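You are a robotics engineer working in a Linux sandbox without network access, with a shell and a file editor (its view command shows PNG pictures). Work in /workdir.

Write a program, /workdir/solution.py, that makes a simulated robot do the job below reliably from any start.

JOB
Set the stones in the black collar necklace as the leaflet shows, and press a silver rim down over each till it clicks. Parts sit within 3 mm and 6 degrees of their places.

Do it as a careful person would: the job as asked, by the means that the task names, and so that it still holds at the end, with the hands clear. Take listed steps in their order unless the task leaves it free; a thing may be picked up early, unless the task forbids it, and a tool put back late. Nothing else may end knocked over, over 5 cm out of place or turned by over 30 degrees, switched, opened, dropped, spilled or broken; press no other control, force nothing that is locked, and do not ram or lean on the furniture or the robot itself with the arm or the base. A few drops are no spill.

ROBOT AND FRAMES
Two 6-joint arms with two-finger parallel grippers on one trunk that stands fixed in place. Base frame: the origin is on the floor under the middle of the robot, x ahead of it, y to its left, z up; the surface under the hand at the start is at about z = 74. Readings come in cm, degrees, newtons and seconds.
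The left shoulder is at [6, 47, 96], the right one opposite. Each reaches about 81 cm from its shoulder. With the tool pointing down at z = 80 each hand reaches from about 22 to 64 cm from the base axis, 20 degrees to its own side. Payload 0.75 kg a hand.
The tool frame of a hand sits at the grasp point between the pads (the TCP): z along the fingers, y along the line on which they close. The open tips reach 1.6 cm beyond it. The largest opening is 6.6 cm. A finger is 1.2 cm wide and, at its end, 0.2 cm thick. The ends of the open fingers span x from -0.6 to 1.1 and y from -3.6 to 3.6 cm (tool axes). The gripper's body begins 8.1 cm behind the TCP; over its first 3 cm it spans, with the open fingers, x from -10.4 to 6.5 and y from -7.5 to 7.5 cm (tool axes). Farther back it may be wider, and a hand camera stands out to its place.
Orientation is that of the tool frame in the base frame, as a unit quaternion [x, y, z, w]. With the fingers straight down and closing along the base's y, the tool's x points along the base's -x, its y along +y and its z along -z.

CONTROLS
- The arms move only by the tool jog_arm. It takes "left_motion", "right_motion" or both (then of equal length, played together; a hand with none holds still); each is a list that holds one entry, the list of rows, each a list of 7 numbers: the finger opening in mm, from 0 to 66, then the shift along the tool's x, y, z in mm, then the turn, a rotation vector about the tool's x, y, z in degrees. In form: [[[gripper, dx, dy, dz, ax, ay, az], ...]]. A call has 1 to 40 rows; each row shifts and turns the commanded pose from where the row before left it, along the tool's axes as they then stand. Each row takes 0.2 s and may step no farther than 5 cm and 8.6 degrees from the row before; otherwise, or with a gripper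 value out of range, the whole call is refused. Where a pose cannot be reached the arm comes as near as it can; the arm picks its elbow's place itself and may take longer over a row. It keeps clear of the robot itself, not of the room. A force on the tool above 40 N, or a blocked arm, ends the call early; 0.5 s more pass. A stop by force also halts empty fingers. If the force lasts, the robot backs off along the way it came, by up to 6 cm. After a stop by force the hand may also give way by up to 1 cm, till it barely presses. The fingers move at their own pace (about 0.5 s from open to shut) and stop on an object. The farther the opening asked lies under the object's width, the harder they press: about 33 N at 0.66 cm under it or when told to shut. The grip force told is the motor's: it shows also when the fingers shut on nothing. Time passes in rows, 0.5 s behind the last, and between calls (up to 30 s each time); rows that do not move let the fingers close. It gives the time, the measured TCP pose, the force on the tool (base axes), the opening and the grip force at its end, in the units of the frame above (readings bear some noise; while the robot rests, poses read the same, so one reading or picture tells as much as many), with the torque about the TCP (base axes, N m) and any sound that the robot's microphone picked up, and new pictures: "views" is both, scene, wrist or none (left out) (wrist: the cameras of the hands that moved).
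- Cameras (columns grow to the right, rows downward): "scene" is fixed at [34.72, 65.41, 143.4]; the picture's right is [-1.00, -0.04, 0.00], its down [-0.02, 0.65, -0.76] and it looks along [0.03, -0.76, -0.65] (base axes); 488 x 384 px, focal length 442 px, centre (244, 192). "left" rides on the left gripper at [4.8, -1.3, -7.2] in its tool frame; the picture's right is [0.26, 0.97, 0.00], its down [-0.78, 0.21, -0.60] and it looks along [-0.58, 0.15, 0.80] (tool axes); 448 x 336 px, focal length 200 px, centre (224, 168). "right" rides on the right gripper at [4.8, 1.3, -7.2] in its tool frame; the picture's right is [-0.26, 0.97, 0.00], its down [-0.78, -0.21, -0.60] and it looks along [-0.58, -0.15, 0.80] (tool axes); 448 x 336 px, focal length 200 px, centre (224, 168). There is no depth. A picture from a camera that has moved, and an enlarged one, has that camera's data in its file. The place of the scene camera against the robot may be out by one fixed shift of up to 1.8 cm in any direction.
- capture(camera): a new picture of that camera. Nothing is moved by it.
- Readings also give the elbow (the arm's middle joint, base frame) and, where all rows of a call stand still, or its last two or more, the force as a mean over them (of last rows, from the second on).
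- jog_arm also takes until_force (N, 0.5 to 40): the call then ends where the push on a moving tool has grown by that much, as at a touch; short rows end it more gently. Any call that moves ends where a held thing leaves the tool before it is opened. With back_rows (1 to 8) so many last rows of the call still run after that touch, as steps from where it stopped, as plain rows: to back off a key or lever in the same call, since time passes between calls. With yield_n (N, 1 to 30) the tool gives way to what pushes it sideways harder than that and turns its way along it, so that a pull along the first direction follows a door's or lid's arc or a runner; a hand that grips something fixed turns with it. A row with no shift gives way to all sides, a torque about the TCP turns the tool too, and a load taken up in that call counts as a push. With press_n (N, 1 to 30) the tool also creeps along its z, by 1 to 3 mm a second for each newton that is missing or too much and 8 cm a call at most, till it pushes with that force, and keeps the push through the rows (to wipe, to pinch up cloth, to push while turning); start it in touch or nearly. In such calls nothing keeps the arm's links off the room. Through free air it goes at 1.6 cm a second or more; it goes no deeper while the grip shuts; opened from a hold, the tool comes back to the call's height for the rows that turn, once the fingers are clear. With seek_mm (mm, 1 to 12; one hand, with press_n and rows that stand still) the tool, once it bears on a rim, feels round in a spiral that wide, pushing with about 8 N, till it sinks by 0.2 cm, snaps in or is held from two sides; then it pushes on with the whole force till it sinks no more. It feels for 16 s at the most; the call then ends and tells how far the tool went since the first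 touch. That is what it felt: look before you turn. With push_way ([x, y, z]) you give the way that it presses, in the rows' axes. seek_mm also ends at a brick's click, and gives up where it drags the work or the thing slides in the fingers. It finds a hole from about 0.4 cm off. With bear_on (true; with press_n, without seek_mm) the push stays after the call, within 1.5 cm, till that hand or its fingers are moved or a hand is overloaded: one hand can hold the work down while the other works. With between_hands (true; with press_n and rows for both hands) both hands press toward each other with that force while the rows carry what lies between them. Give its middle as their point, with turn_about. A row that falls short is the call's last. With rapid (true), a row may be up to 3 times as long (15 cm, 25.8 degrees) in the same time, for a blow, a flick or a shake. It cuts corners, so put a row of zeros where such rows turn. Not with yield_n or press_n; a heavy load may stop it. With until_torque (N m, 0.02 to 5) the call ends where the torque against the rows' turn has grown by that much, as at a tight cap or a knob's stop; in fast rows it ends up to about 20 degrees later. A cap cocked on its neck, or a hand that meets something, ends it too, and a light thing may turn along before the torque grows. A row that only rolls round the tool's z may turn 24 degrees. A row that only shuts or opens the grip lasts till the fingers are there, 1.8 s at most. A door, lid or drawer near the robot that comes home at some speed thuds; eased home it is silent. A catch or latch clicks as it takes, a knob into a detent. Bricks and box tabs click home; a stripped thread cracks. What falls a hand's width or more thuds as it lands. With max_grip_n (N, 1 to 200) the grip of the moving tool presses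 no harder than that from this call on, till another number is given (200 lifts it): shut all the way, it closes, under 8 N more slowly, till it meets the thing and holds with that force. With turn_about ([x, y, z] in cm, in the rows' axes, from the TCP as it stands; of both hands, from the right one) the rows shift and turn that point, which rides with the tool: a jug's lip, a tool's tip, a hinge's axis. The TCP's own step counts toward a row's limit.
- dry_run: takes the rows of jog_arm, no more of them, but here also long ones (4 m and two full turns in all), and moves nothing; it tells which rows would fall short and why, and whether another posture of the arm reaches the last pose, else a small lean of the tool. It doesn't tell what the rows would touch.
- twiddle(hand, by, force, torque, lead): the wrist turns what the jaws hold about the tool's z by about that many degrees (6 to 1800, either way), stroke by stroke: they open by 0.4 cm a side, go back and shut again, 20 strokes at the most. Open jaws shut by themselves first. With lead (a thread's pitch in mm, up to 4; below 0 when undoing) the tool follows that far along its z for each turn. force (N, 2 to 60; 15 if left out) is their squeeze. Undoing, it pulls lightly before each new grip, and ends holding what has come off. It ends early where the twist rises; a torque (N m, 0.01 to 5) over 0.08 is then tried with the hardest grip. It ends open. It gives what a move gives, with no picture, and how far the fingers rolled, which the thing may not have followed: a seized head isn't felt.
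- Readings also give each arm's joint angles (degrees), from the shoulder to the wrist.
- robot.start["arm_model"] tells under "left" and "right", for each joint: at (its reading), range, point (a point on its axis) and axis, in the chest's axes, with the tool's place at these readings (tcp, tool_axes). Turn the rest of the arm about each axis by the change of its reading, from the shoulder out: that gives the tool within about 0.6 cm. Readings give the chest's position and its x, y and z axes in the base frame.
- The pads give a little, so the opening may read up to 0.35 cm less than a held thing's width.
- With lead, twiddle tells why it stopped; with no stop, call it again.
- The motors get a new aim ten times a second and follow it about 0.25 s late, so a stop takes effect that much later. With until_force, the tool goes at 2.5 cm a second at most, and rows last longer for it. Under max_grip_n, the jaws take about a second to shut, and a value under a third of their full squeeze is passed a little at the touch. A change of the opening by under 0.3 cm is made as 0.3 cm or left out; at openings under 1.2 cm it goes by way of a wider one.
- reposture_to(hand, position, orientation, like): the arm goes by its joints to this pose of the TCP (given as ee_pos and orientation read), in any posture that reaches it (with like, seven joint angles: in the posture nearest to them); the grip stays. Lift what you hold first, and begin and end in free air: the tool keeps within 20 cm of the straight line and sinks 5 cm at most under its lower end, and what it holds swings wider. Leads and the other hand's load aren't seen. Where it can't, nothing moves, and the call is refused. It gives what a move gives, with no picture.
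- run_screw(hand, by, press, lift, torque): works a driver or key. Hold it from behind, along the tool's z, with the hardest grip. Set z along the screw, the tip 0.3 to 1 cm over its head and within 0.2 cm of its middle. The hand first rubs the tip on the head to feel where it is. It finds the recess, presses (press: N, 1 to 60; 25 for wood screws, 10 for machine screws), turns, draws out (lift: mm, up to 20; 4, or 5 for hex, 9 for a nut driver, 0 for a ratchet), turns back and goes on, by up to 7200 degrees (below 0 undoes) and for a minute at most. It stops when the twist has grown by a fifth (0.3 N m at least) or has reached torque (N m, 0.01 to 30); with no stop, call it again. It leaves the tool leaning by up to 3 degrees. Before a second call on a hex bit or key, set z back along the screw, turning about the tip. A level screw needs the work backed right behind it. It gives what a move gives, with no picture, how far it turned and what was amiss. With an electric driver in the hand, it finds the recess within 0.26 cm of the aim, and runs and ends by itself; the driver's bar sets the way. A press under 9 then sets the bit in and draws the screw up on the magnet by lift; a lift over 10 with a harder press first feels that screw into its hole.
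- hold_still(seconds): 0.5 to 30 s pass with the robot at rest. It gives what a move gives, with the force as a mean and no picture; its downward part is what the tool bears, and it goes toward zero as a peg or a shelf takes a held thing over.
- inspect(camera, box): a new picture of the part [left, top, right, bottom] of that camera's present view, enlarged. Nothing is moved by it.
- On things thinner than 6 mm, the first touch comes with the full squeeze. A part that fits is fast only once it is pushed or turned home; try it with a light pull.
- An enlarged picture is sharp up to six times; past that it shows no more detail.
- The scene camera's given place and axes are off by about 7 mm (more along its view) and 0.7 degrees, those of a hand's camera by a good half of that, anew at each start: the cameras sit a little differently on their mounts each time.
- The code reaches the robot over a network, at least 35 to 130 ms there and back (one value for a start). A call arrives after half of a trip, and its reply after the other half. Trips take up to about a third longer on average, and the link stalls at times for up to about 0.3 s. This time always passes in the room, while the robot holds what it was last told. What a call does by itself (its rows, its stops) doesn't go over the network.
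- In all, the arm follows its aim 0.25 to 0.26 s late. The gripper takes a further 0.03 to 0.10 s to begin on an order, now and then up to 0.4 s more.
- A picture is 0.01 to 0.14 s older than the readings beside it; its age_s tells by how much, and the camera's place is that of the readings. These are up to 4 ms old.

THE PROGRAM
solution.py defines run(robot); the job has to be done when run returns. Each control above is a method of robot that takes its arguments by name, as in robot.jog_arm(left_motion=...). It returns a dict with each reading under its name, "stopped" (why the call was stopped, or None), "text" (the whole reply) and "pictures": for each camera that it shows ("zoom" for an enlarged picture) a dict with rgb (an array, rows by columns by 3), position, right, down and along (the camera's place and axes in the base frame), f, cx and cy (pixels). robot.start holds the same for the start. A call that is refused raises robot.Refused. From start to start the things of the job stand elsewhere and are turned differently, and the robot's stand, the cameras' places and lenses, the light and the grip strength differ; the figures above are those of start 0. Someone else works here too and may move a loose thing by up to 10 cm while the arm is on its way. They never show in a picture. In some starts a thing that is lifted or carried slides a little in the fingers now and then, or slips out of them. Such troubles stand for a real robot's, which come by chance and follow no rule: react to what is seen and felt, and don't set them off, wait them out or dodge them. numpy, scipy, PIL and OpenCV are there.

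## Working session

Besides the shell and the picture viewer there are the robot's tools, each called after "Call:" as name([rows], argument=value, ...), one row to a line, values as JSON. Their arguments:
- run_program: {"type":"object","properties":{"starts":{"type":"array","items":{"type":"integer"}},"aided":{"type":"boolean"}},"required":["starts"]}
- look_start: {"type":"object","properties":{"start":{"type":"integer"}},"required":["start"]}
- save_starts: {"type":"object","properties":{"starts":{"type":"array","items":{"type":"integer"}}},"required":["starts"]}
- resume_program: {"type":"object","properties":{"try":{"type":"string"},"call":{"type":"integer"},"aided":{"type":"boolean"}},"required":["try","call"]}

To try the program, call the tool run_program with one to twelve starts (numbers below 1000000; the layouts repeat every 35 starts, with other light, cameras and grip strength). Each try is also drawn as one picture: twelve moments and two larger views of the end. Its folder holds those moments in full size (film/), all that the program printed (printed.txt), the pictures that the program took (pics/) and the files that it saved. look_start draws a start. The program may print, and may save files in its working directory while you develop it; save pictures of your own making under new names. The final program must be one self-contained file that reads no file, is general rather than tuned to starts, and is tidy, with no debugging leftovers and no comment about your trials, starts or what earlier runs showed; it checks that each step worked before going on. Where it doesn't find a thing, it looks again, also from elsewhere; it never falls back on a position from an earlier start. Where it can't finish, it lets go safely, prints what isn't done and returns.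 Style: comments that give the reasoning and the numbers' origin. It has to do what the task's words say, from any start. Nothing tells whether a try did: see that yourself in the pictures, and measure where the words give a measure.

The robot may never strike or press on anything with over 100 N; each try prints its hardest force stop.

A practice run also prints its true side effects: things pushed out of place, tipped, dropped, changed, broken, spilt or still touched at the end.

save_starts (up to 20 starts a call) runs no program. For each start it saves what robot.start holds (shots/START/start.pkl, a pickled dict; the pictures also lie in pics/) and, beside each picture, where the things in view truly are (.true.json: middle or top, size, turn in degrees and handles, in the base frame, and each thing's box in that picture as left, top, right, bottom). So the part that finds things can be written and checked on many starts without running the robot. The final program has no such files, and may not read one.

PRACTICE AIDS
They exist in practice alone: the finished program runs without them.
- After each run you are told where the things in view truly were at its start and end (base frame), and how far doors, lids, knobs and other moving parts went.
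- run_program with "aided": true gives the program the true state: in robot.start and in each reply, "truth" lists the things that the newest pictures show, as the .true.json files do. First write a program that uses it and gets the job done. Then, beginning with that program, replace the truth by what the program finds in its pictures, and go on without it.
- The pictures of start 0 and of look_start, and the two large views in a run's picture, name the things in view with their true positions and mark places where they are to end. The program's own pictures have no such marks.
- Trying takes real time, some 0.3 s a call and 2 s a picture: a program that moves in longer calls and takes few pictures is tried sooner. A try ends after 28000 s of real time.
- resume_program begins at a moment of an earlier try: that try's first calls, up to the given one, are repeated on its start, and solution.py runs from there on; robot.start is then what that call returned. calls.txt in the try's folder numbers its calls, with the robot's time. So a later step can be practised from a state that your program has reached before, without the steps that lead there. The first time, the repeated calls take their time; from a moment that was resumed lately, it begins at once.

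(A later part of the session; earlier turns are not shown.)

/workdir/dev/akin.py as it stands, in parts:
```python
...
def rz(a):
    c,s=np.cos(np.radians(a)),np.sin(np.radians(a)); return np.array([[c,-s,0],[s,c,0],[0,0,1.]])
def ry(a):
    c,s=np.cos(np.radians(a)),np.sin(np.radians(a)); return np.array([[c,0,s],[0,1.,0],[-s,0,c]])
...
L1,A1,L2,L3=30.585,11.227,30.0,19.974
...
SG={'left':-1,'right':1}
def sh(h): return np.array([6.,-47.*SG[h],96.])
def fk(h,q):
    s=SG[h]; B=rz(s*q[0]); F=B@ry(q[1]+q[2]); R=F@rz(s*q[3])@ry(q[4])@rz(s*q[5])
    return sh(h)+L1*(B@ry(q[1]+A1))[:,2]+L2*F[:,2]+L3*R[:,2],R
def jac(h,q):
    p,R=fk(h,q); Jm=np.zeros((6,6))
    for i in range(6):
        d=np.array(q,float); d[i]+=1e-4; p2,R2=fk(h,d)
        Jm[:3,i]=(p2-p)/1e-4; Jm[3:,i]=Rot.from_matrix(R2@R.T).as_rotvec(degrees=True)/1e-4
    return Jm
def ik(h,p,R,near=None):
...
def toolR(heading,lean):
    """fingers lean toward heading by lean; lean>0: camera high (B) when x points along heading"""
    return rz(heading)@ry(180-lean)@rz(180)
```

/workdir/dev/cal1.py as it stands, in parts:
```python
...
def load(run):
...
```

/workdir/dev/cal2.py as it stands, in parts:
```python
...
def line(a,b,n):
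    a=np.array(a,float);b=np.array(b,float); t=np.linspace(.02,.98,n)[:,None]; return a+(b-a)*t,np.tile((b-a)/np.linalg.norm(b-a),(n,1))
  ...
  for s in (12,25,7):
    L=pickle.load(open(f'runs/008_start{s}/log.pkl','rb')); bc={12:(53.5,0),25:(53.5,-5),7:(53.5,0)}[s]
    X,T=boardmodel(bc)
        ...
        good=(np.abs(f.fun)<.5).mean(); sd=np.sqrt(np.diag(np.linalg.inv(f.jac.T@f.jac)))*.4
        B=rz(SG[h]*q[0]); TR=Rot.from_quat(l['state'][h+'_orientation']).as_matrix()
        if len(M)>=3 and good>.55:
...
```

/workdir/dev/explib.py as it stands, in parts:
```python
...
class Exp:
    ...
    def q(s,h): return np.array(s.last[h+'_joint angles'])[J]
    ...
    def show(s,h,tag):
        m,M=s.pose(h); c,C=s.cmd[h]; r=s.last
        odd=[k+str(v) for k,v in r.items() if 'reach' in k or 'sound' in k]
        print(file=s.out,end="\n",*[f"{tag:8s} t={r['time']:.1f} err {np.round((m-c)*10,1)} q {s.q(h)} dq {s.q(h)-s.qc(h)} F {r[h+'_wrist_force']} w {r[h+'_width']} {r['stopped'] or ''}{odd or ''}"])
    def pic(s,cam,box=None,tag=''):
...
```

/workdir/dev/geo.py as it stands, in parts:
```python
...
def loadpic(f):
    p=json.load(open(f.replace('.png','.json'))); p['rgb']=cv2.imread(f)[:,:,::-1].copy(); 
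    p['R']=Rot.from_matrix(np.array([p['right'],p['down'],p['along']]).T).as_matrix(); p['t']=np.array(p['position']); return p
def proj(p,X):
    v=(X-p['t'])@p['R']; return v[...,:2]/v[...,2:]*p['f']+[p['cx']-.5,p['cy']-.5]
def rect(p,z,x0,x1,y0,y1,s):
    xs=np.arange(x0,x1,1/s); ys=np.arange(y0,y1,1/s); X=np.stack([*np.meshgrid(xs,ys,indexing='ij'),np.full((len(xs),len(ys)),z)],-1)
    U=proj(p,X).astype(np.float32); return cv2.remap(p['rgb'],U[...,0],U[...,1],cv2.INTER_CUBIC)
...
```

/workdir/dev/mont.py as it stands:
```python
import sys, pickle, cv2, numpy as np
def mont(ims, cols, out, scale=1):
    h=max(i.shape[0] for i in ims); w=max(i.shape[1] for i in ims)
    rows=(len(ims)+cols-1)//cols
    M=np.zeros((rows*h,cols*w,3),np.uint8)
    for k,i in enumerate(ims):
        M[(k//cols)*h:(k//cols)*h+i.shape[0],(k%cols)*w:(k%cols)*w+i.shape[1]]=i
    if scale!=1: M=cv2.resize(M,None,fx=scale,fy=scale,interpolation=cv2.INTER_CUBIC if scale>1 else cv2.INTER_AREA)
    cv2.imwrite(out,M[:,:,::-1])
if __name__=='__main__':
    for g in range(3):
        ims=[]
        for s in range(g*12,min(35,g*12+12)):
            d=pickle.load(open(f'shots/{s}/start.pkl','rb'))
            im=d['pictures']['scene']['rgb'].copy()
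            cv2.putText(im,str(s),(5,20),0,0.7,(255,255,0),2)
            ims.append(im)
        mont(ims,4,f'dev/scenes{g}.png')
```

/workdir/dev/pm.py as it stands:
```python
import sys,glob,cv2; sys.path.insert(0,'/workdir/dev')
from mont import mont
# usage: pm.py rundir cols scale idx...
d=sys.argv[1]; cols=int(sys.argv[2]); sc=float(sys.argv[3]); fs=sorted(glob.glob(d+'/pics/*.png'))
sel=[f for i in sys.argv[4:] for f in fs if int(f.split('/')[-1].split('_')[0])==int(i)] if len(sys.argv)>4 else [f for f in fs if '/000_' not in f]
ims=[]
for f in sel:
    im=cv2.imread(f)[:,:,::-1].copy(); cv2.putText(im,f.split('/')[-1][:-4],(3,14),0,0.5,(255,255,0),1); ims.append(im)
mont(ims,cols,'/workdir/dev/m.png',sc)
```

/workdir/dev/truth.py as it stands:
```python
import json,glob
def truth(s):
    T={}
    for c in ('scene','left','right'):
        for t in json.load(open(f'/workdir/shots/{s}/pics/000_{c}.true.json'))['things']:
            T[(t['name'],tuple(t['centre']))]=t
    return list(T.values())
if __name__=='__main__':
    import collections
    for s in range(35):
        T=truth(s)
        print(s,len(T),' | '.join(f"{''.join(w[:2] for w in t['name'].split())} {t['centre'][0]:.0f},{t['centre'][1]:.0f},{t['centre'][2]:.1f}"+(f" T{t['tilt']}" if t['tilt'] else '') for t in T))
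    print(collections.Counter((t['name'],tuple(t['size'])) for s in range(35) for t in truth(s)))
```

```bash
cd /workdir; cat > dev/cal3.py <<'E'
import pickle,sys
sys.path.insert(0,'/workdir/dev'); from akin import *; from geo import *
np.set_printoptions(precision=2)
D=pickle.load(open('dev/cal2.pkl','rb'))
def grav(h,q):
    s=SG[h]; B=rz(s*q[0]); F=B@ry(q[1]+q[2]); R=F@rz(s*q[3])@ry(q[4])@rz(s*q[5]); S=sh(h); E=S+L1*(B@ry(q[1]+A1))[:,2]; W=E+L2*F[:,2]
    M=[(0.8,(S+E)/2+(E-S)*.2),(0.9,(E+W)/2),(0.8,W+R@np.array([-2,0,10]))]
    ax=[np.array([0,0,s]),B[:,1],B[:,1],s*F[:,2],(F@rz(s*q[3]))[:,1],s*R[:,2]]; P=[S,S,E,W,W,W]; first=[0,0,1,2,2,2]
    return np.array([sum(np.cross(c-P[i],[0,0,-9.81*m])@ax[i] for m,c in M[first[i]:])/100 for i in range(6)])
for s in (12,25,7):
  for h in ('left','right'):
    d=[a for a in D if a['s']==s and a['h']==h]
    if len(d)<8: continue
    for a in d: a['qq']=ik(h,a['tp'],a['TR']); a['g']=grav(h,a['qq']); a['W']=np.linalg.cholesky(np.linalg.inv(np.linalg.inv(a['H'])*.16+np.diag([.05**2]*3+[.02**2]*3))).T
    def pred(x,a,mode):
        dq=x[:6].copy()
        if mode>=1: dq[1:]+=x[12:17]*a['g'][1:]
        if mode>=2: dq[3:]+=x[17:20]*np.tanh(a['g'][3:]/.03)
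        p,R=fk(h,a['qq']+dq); Rc=a['TR'].T@a['p']['R']; tc=a['TR'].T@(a['p']['t']-a['tp'])
        Rc2=R@Rot.from_rotvec(x[6:9],degrees=True).as_matrix()@Rc; tc2=p+R@(tc+x[9:12])
        E=Rc2@a['p']['R'].T
        return np.r_[Rot.from_matrix(E).as_rotvec(degrees=True),tc2-a['tp']-E@(a['p']['t']-a['tp'])]
    for mode in (0,1,2):
        def res(x): return np.concatenate([a['W']@(pred(x,a,mode)-a['x']) for a in d]+[x[:6]/3,x[6:9]/.5,x[9:12]/.4,x[12:17]/[.3,.3,2,2,5],x[17:]/1])
        f=least_squares(res,np.zeros(20),loss='soft_l1'); e=np.array([pred(f.x,a,mode)-a['x'] for a in d])
        print(s,h,len(d),mode,'cost %.0f'%f.cost,'off',f.x[:6],'cam',f.x[6:12],'sag',f.x[12:17] if mode else '',f.x[17:] if mode>1 else '','| mad',np.median(abs(e),0))
print(np.array([a['g'] for a in D[:8]]))
E
python3 dev/cal3.py | sed 's/  */ /g'
```

```text
12 left 27 0 cost 245 off [-1.23 -0.56 0.48 3.57 0.62 -0.02] cam [ 0.09 -0.25 0.27 0.62 0.21 -0.33] sag | mad [0.19 0.28 0.08 0.11 0.08 0.04]
12 left 27 1 cost 210 off [-1.21 -1.14 0.43 3.55 0.53 -0.09] cam [ 0.1 -0.22 0.2 0.6 0.2 -0.28] sag [ 0.05 0.07 0.23 -0.38 12.4 ] | mad [0.15 0.2 0.07 0.09 0.07 0.04]
12 left 27 2 cost 205 off [-1.22 -1.15 0.36 3.55 0.51 -0.11] cam [ 0.11 -0.21 0.19 0.59 0.2 -0.27] sag [ 0.04 0.1 0.65 -0.46 0.41] [-0.09 0.01 0.65] | mad [0.16 0.18 0.08 0.1 0.07 0.04]
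12 right 11 0 cost 161 off [-0.01 0.65 -1.08 -0.82 1.97 1.62] cam [-0.34 0.06 0.05 -0.45 -0.28 -0.13] sag | mad [0.23 0.37 0.18 0.13 0.07 0.14]
12 right 11 1 cost 155 off [-0.05 1.07 -0.46 -0.73 2.22 1.59] cam [-0.18 0. 0.04 -0.43 -0.23 -0.19] sag [-0.02 -0.25 0.23 -0.44 -4.44] | mad [0.22 0.27 0.13 0.15 0.04 0.16]
12 right 11 2 cost 150 off [-0. 1.15 -0.28 -0.68 2.32 1.69] cam [-0.07 -0.16 0.03 -0.42 -0.26 -0.22] sag [-0.03 -0.29 1.17 0.2 -0.31] [-0.14 -0.17 -0.44] | mad [0.23 0.34 0.14 0.11 0.06 0.15]
25 left 26 0 cost 139 off [-0.13 -0.2 0.13 0.03 0.67 -4.87] cam [-0.38 -0.29 0.08 0.13 0.05 -0.54] sag | mad [0.08 0.2 0.07 0.06 0.05 0.05]
25 left 26 1 cost 134 off [-0.13 -0.33 0.16 0.02 0.64 -4.86] cam [-0.37 -0.27 0.08 0.13 0.05 -0.56] sag [ 0.01 0. -0.02 -0.21 2.35] | mad [0.09 0.2 0.07 0.06 0.05 0.04]
25 left 26 2 cost 134 off [-0.13 -0.33 0.16 0.02 0.63 -4.87] cam [-0.37 -0.26 0.08 0.12 0.05 -0.56] sag [ 0.01 0.01 0.01 -0.28 0.12] [-0.01 0.01 0.18] | mad [0.09 0.2 0.07 0.06 0.04 0.04]
25 right 9 0 cost 250 off [ 0.39 -0.08 0.48 -0.56 -1.07 2.17] cam [ 0.3 0.55 0.07 0.31 0.01 -0.81] sag | mad [0.3 1.08 0.38 0.38 0.12 0.23]
25 right 9 1 cost 249 off [ 0.4 -0.3 1.63 -0.57 -1.04 2.19] cam [ 0.31 0.52 0.07 0.34 0.01 -0.83] sag [ 0.03 -0.33 0.08 0.22 -0.65] | mad [0.3 1.05 0.37 0.36 0.1 0.22]
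25 right 9 2 cost 241 off [ 0.42 -0.4 3.53 -0.77 -0.86 2.38] cam [ 0.21 0.52 0.07 0.44 0.04 -0.86] sag [ 0.06 -0.92 -2.32 -0.74 -0.6 ] [ 0.41 0.25 -1.13] | mad [0.37 1.03 0.33 0.39 0.14 0.32]
7 left 23 0 cost 439 off [-0.37 -0.93 1.63 2.82 -2.76 2.73] cam [-0.09 -0.01 -0.01 -0.25 0.13 -0.38] sag | mad [0.23 0.57 0.15 0.15 0.16 0.09]
7 left 23 1 cost 342 off [-0.33 -2.07 0.71 2.74 -2.92 2.77] cam [-0.14 -0.02 -0.02 -0.3 0.09 -0.13] sag [ 0.07 0.4 1.03 -0.87 21.35] | mad [0.41 0.28 0.12 0.06 0.13 0.08]
7 left 23 2 cost 338 off [-0.33 -2.19 0.83 2.74 -2.93 2.77] cam [-0.13 -0.01 -0.03 -0.31 0.1 -0.1 ] sag [ 0.08 0.38 1.2 -0.69 0.53] [-0.02 -0.02 0.94] | mad [0.45 0.26 0.11 0.06 0.13 0.09]
[[ 0. 8.86 3.75 -0.18 0.2 0. ]
 [ 0. 9.09 3.49 -0.28 -0.08 -0. ]
 [ 0. 6.92 3.32 -0.15 0. -0.01]
 [ 0. 8.22 3.55 -0.16 -0.04 -0. ]
 [ 0. 7.55 3.41 -0.24 0.19 0.01]
 [ 0. 9.52 3.74 -0.16 0.05 -0. ]
 [ 0. 9.2 3.67 0.02 0.04 0. ]
 [ 0. 9.37 3.64 0.15 -0.03 0. ]]
```

```bash
cd /workdir; cat > dev/k1.py <<'E'
import pickle,sys
sys.path.insert(0,'/workdir/dev'); from akin import *
np.set_printoptions(suppress=True,precision=2,linewidth=200)
src=open('dev/cal3.py').read(); exec(src[src.index('def grav'):src.index('for s in (12')])
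def data(run):
    L=pickle.load(open(run+'/log.pkl','rb')); out=[]; prev={}
    for l in L:
        if 'hand' not in l: continue
        h=l['hand']; r=l['r']; qc=ik(h,*l['cmd'][h]); q=ik(h,np.array(r[h+'_ee_pos']),Rot.from_quat(r[h+'_orientation']).as_matrix())
        Jm=jac(h,q); Jv=Jm[:3]*180/np.pi/100; tau=Jv.T@r[h+'_wrist_force']+Jm[3:].T@r[h+'_ft_torque']
        if h in prev: out.append((q-qc,tau,grav(h,q),qc-prev[h]))
        prev[h]=qc
    return [np.array(a) for a in zip(*out)]
for run in ('006_start12','006_start3','006_start25','008_start12','008_start25','008_start7'):
    dq,tau,g,mv=data('runs/'+run); print(run)
    for j in range(6):
        if run[2]=='6':
            A=np.c_[dq[:,j],np.ones(len(dq))]; c=np.linalg.lstsq(A,tau[:,j],rcond=None)[0]; print('  j',j,'Nm/deg',c,'sd',np.std(A@c-tau[:,j]).round(2),'g',g[0,j].round(2),'tau range',np.percentile(tau[:,j],[3,97]))
        else:
            k=abs(mv[:,j])>4; A=np.c_[np.ones(k.sum()),np.sign(mv[k,j]),g[k,j]]; c=np.linalg.lstsq(A,dq[k,j],rcond=None)[0]
            A2=np.c_[dq[:,j],g[:,j],np.ones(len(dq))]; c2=np.linalg.lstsq(A2,tau[:,j],rcond=None)[0]
            print('  j',j,'dq=[1,sign,g]',c,'sd',np.std(A@c-dq[k,j]).round(2),' tau=[dq,g,1]',c2,np.std(A2@c2-tau[:,j]).round(2))
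E
python3 dev/k1.py | sed 's/  */ /g'
```

```text
006_start12
 j 0 Nm/deg [1.18 0.11] sd 0.49 g 0.0 tau range [-0.78 0.94]
 j 1 Nm/deg [ 1.34 -1.58] sd 1.02 g 8.4 tau range [-2.12 2.91]
 j 2 Nm/deg [ 4.55 -0.31] sd 1.66 g 3.45 tau range [-2.94 4.23]
 j 3 Nm/deg [ 0.07 -0.03] sd 0.17 g -0.1 tau range [-0.34 0.3 ]
 j 4 Nm/deg [1.67 0.23] sd 1.02 g 0.17 tau range [-1.43 2.63]
 j 5 Nm/deg [ 0.07 -0.01] sd 0.05 g -0.0 tau range [-0.1 0.1]
006_start3
 j 0 Nm/deg [1.62 0.16] sd 0.5 g 0.0 tau range [-0.81 1.1 ]
 j 1 Nm/deg [ 1.23 -1.45] sd 0.94 g 8.4 tau range [-2.27 2.69]
 j 2 Nm/deg [2.38 0.03] sd 1.66 g 3.45 tau range [-2.52 3.77]
 j 3 Nm/deg [0.14 0.01] sd 0.14 g -0.1 tau range [-0.25 0.25]
 j 4 Nm/deg [0.88 0.34] sd 0.93 g 0.17 tau range [-1.03 2.28]
 j 5 Nm/deg [ 0.05 -0.01] sd 0.06 g -0.0 tau range [-0.11 0.09]
006_start25
 j 0 Nm/deg [1.34 0.08] sd 0.44 g 0.0 tau range [-0.79 0.91]
 j 1 Nm/deg [ 1.11 -1.42] sd 0.91 g 8.4 tau range [-2.05 2.02]
 j 2 Nm/deg [ 4.48 -0.26] sd 1.61 g 3.45 tau range [-2.43 4.1 ]
 j 3 Nm/deg [ 0.23 -0. ] sd 0.14 g -0.1 tau range [-0.32 0.24]
 j 4 Nm/deg [2.01 0.02] sd 0.93 g 0.17 tau range [-1.37 2.27]
 j 5 Nm/deg [ 0.08 -0.01] sd 0.05 g -0.0 tau range [-0.11 0.09]
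008_start12
 j 0 dq=[1,sign,g] [-0.01 -0.16 0. ] sd 0.09 tau=[dq,g,1] [0.57 0. 0.04] 0.93
 j 1 dq=[1,sign,g] [-0.03 -1.17 0.17] sd 0.2 tau=[dq,g,1] [-0.62 0.32 -0.97] 1.1
 j 2 dq=[1,sign,g] [ 0.27 -0.44 0.07] sd 0.28 tau=[dq,g,1] [ 7.47 2.15 -10.9 ] 2.31
 j 3 dq=[1,sign,g] [ 0.02 -0.11 0.54] sd 0.17 tau=[dq,g,1] [-0.01 0.13 -0.05] 0.29
 j 4 dq=[1,sign,g] [-0.18 -0.24 0.19] sd 0.23 tau=[dq,g,1] [-3.52 0.59 -0.16] 3.1
 j 5 dq=[1,sign,g] [-0.02 -0.24 1. ] sd 0.2 tau=[dq,g,1] [0.05 0.9 0. ] 0.04
008_start25
 j 0 dq=[1,sign,g] [-0. -0.16 0. ] sd 0.12 tau=[dq,g,1] [0.36 0. 0.01] 0.81
 j 1 dq=[1,sign,g] [-0.15 -1.15 0.19] sd 0.22 tau=[dq,g,1] [-0.67 0.13 0.43] 1.13
 j 2 dq=[1,sign,g] [-0.21 -0.39 0.17] sd 0.37 tau=[dq,g,1] [ 6.05 2.51 -11.06] 2.91
 j 3 dq=[1,sign,g] [-0.01 -0.13 0.31] sd 0.18 tau=[dq,g,1] [ 0.1 -0.07 -0.02] 0.25
 j 4 dq=[1,sign,g] [-0.11 -0.23 -0.16] sd 0.29 tau=[dq,g,1] [-0.93 -1.82 0.29] 3.21
 j 5 dq=[1,sign,g] [-0.02 -0.2 10.83] sd 0.25 tau=[dq,g,1] [0.04 0.2 0.01] 0.04
008_start7
 j 0 dq=[1,sign,g] [ 0.01 -0.15 0. ] sd 0.13 tau=[dq,g,1] [-0.03 0. 0.09] 0.78
 j 1 dq=[1,sign,g] [-0.07 -1.27 0.19] sd 0.27 tau=[dq,g,1] [-0.43 0.1 0.33] 1.06
 j 2 dq=[1,sign,g] [ 0.21 -0.45 0.02] sd 0.47 tau=[dq,g,1] [ 4.36 2.95 -11.6 ] 3.1
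 j 3 dq=[1,sign,g] [-0.03 -0.09 0.6 ] sd 0.2 tau=[dq,g,1] [ 0.1 -0.08 -0.01] 0.23
 j 4 dq=[1,sign,g] [-0.04 -0.2 0.21] sd 0.32 tau=[dq,g,1] [-1.38 -1.38 0.26] 3.07
 j 5 dq=[1,sign,g] [-0.01 -0.23 5.41] sd 0.26 tau=[dq,g,1] [0.05 2.47 0. ] 0.04
```

```bash
cd /workdir
cat > dev/g3.py <<'E'
import sys; sys.path.insert(0,'dev'); from geo import *; from truth import truth
def bc(s):
    for t in truth(s):
        if 'board' in t['name']: return np.array(t['centre'][:2])
        if 'necklace' in t['name']: return np.array(t['centre'][:2])-[1.7,0]
        if 'yellow' in t['name']: return np.array(t['centre'][:2])+[7.5,-18.8]
def tri(obs):
    P=[]
    for s,u in obs:
        p=loadpic(f'shots/{s}/pics/000_scene.png'); p['t']=p['t']-np.r_[bc(s),0]; P.append((p,np.array(u)%[488,384]))
    f=least_squares(lambda x:np.concatenate([proj(p,x)-u for p,u in P]),[20,0,80]); print(f.x.round(1),f.fun.round(0))
tri([(0,(65,266)),(2,(1179,78)),(5,(575,637)),(7,(1572,656)),(8,(97,1022)),(12,(130,185)),(1,(711,103))])
tri([(0,(135,150)),(2,(1377,129)),(5,(662,588)),(7,(1651,562)),(8,(177,948)),(12,(298,93)),(1,(881,154))])
tri([(0,(53,47)),(5,(609,495)),(7,(1593,462)),(8,(112,838)),(1,(937,27))])
tri([(12,(54,62)),(5,(505,509)),(7,(1484,548)),(9,(541,883)),(3,(1858,12))])
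tri([(5,(497,533)),(7,(1509,610)),(9,(540,941)),(14,(1132,18)),(12,(8,163))])
print([tuple(bc(s)) for s in range(35)].__len__(), sorted(set(tuple(bc(s).round(1).tolist()) for s in range(35))))
E
python3 dev/g3.py
```

```text
[16.1 20.  76. ] [ 11.  -4. -12.   2.  10.  -0.  13.  -5. -25.   6.   6.  -8.   4.  -2.]
[ 15.4 -22.   75.1] [ -5.  -6. -13.  -3.   8.   4.  -5. -12. -10.   4.   9.   0.   1.  10.]
[ 28.7 -20.6 102.5] [ -2.  -0.  12.   0.  -6.  -3. -10.  -3.  -2.   8.]
[ 33.2  19.9 101. ] [  6. -14.   2.   8.   3.   0.  -7.  -2. -16.  -5.]
[20.1 36.3 99.9] [ 8.  4. -2.  5.  1. -5.  1.  2. -7. -4.]
35 [(48.5, -10.0), (48.5, -5.0), (48.5, 0.0), (48.5, 5.0), (53.5, -10.0), (53.5, -5.0), (53.5, 0.0), (53.5, 5.0), (58.5, 0.0), (58.5, 5.0)]
```

```bash
cd /workdir; cat >> dev/g3.py <<'E'
def onplane(s,u,z=74):
    p=loadpic(f'shots/{s}/pics/000_scene.png'); u=np.array(u)%[488,384]; r=p['R']@np.r_[(u-[p['cx'],p['cy']])/p['f'],1]; return (p['t']+r*(z-p['t'][2])/r[2])[:2]-bc(s)
for s,a,b in [(0,(65,266),(135,150)),(2,(1179,78),(1377,129)),(5,(575,637),(662,588)),(7,(1572,656),(1651,562)),(8,(97,1022),(177,948)),(12,(130,185),(298,93)),(1,(711,103),(881,154))]: print(s,bc(s),onplane(s,a).round(1),onplane(s,b).round(1))
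from mont import mont
ims=[]
for s in (1,2,3,4,6,10,12,13,14,15,19,21,22,23,24,25,26,27,28,29,30,31,32,33):
    p=loadpic(f'shots/{s}/pics/000_scene.png'); b=bc(s); im=rect(p,74,b[0]-35,b[0]+35,b[1]-55,b[1]+65,2.6)[::-1,::-1].copy()
    for x in (15,): cv2.line(im,(0,int((35-x)*2.6)),(400,int((35-x)*2.6)),(255,0,0),1)
    for y in (-22,20): cv2.line(im,(int((65-y)*2.6),0),(int((65-y)*2.6),70),(255,0,0),1)
    cv2.putText(im,f'{s} {b}',(3,175),0,.45,(255,255,0)); ims.append(im)
mont(ims,6,'dev/m.png')
E
python3 dev/g3.py | tail -7
```

```text
0 [ 53.5 -10. ] [19.3 19.2] [ 14.2 -21.1]
2 [53.5  0. ] [18.  18.2] [ 15.7 -24.9]
5 [53.5  5. ] [21.6 15.8] [ 21.8 -30.1]
7 [53.5  0. ] [19.6 20.3] [ 13.  -18.4]
8 [48.5 -5. ] [15.6 13.3] [ 15.6 -29.2]
12 [53.5  0. ] [16.1 21.9] [ 17.1 -20.6]
1 [ 53.5 -10. ] [16.6 21.3] [ 18.5 -21.2]
```

View /workdir/dev/m.png

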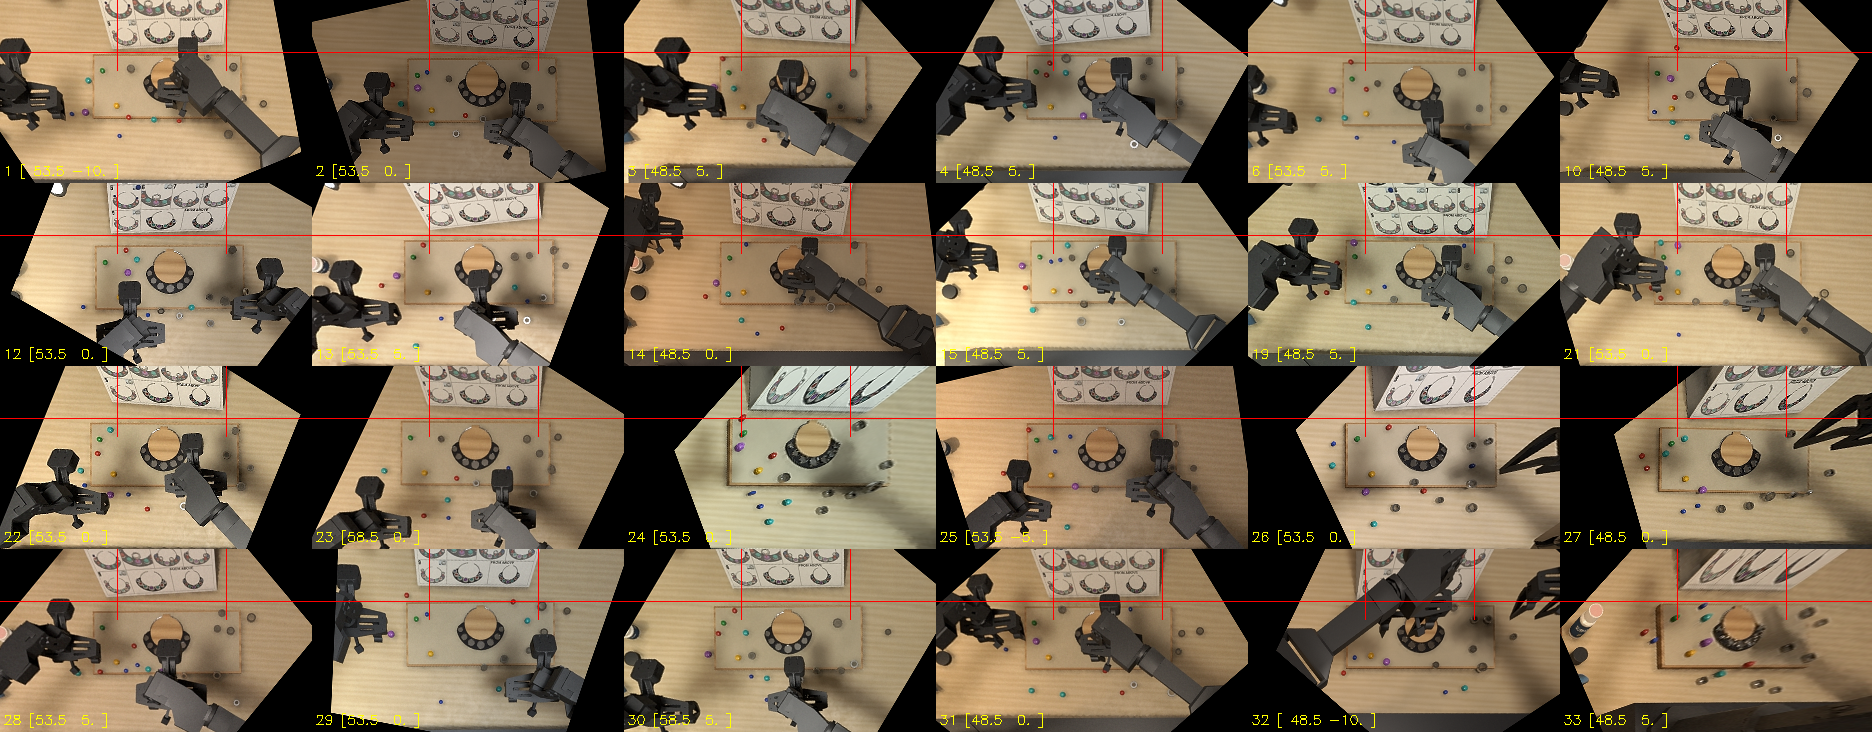

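```bash
cd /workdir; ls dev runs; cat dev/akin.py dev/explib.py
```

```text
dev:
akin.py
cal1.py
cal2.pkl
cal2.py
cal3.py
e1.py
e2.py
e3.py
e4.py
e5.py
explib.py
g1.py
g2.py
g3.py
geo.py
k1.py
kin.py
m.png
mont.py
pm.py
scenes0.png
scenes1.png
scenes2.png
truth.py

runs:
002_start1
004_start12
005_start12
006_start12
006_start25
006_start3
007_start12
008_start12
008_start25
008_start7
009_start12
import numpy as np
from scipy.spatial.transform import Rotation as Rot
J=[0,1,3,4,5,6]
def rz(a):
    c,s=np.cos(np.radians(a)),np.sin(np.radians(a)); return np.array([[c,-s,0],[s,c,0],[0,0,1.]])
def ry(a):
    c,s=np.cos(np.radians(a)),np.sin(np.radians(a)); return np.array([[c,0,s],[0,1.,0],[-s,0,c]])
def rx(a):
    c,s=np.cos(np.radians(a)),np.sin(np.radians(a)); return np.array([[1.,0,0],[0,c,-s],[0,s,c]])
L1,A1,L2,L3=30.585,11.227,30.0,19.974
LO=np.array([-175,-104,2,-175,-105,-175.]); HI=np.array([175,70,178,175,126,175.])
SG={'left':-1,'right':1}
def sh(h): return np.array([6.,-47.*SG[h],96.])
def fk(h,q):
    s=SG[h]; B=rz(s*q[0]); F=B@ry(q[1]+q[2]); R=F@rz(s*q[3])@ry(q[4])@rz(s*q[5])
    return sh(h)+L1*(B@ry(q[1]+A1))[:,2]+L2*F[:,2]+L3*R[:,2],R
def jac(h,q):
    p,R=fk(h,q); Jm=np.zeros((6,6))
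    for i in range(6):
        d=np.array(q,float); d[i]+=1e-4; p2,R2=fk(h,d)
        Jm[:3,i]=(p2-p)/1e-4; Jm[3:,i]=Rot.from_matrix(R2@R.T).as_rotvec(degrees=True)/1e-4
    return Jm
def ik(h,p,R,near=None):
    s=SG[h]; w=np.asarray(p,float)-L3*R[:,2]-sh(h); hd=np.degrees(np.arctan2(w[1],w[0])); r=np.hypot(w[0],w[1]); d=np.linalg.norm(w)
    c=(d*d-L1*L1-L2*L2)/(2*L1*L2)
    if abs(c)>1: return None
    e=np.arccos(c); a=np.degrees(np.arctan2(r,w[2])-np.arctan2(L2*np.sin(e),L1+L2*c))
    q1=a-A1; q2=np.degrees(e)+A1
    M=(rz(hd)@ry(q1+q2)).T@R
    q4=np.degrees(np.arccos(np.clip(M[2,2],-1,1))); q3=np.degrees(np.arctan2(M[1,2],M[0,2])); q5=np.degrees(np.arctan2(M[2,1],-M[2,0]))
    return np.array([s*hd,q1,q2,s*q3,q4,s*q5])
def toolR(heading,lean):
    """fingers lean toward heading by lean; lean>0: camera high (B) when x points along heading"""
    return rz(heading)@ry(180-lean)@rz(180)
import numpy as np, cv2, pickle, time
np.set_printoptions(suppress=True,precision=2,linewidth=220)
class Exp:
    def __init__(s,robot):
        s.out=open("out.txt","w",buffering=1); s.r=robot; s.last=robot.start; s.log=[]; s.grip={'left':66,'right':66}
        s.cmd={h:s.pose(h) for h in ('left','right')}
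        s.rec('start',robot.start)
    def pose(s,h): return np.array(s.last[h+'_ee_pos'],float),Rot.from_quat(s.last[h+'_orientation']).as_matrix()
    def q(s,h): return np.array(s.last[h+'_joint angles'])[J]
    def qc(s,h): return ik(h,*s.cmd[h])
    def rec(s,tag,r,**k):
        s.log.append(dict(tag=tag,r=r,cmd=dict(s.cmd),**k))
        if 'left_ee_pos' in r: s.last=r
    def save(s): pickle.dump(s.log,open('log.pkl','wb'))
    def play(s,h,poses,tag='',hold=0,**k):
        p,R=s.cmd[h]; rows=[]
        for pn,Rn in poses:
            rows.append([s.grip[h]]+[float(x) for x in R.T@(pn-p)*10]+[float(x) for x in Rot.from_matrix(R.T@Rn).as_rotvec(degrees=True)]); p,R=pn,Rn
        s.cmd[h]=(p,R); rows+=[[s.grip[h],0,0,0,0,0,0]]*hold
        while rows:
            r=s.r.jog_arm(**{h+'_motion':[rows[:40]]},**k); rows=rows[40:]
        s.rec(tag,r,hand=h); s.show(h,tag); return r
    def goq(s,h,q,n=None,**k):
        q0=s.qc(h); q=np.array(q,float)
        if n is None:
            P=[fk(h,q0+(q-q0)*t) for t in np.linspace(0,1,21)]
            n=int(np.ceil(max(1e-3,20*max(max(np.linalg.norm(a[0]-b[0])/3,Rot.from_matrix(a[1].T@b[1]).magnitude()/np.radians(8)) for a,b in zip(P,P[1:])))))
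        return s.play(h,[fk(h,q0+(q-q0)*i/n) for i in range(1,n+1)],**k)
    def go(s,h,p,R,**k):
        q=ik(h,p,R); assert q is not None and (q>LO).all() and (q<HI).all(),(p,q)
        return s.goq(h,q,**k)
    def sync(s,h,p,R):
        q=ik(h,p,R)
        r=s.r.reposture_to(hand=h,position=[float(x) for x in p],orientation=[float(x) for x in Rot.from_matrix(R).as_quat()],like=[float(x) for x in np.insert(q,2,0)])
        s.cmd[h]=(np.array(p,float),R); s.rec('sync',r,hand=h); s.show(h,'sync')
    def show(s,h,tag):
        m,M=s.pose(h); c,C=s.cmd[h]; r=s.last
        odd=[k+str(v) for k,v in r.items() if 'reach' in k or 'sound' in k]
        print(file=s.out,end="\n",*[f"{tag:8s} t={r['time']:.1f} err {np.round((m-c)*10,1)} q {s.q(h)} dq {s.q(h)-s.qc(h)} F {r[h+'_wrist_force']} w {r[h+'_width']} {r['stopped'] or ''}{odd or ''}"])
    def pic(s,cam,box=None,tag=''):
        r=s.r.capture(camera=cam) if box is None else s.r.inspect(camera=cam,box=[int(b) for b in box])
        s.rec(tag or 'pic',r,cam=cam,box=box,state={k:v for k,v in s.last.items() if k not in('pictures','truth','text')}); return r
    def zoom(s,cam,pt,size,tag=''):
        """zoom on a world point, size in cm"""
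        p,R=s.pose(cam); c=p+R@np.array([4.8,1.3*SG[cam],-7.2]); al=R@np.array([-.575,-.154*SG[cam],.803]); ri=R@np.array([-.259*SG[cam],.966,0]); dn=np.cross(al,ri)
        v=np.array(pt)-c; z=v@al; u=224+200.5*(v@ri)/z; w=168+200.5*(v@dn)/z; hh=min(168,max(28,200.5*size/z/2)); hw=hh*4/3
        u=np.clip(u,hw,448-hw); w=np.clip(w,hh,336-hh)
        return s.pic(cam,[u-hw,w-hh,u+hw,w+hh],tag)
    def settle(s,h,p,R,n=3,tag='settle'):
        qd=ik(h,p,R); s.goq(h,qd-np.array([0,1.5,0.3,0,0,0]),tag=tag)
        for i in range(n):
            s.goq(h,s.qc(h)+0.8*(qd-ik(h,*s.pose(h))),tag=tag,n=2)
```

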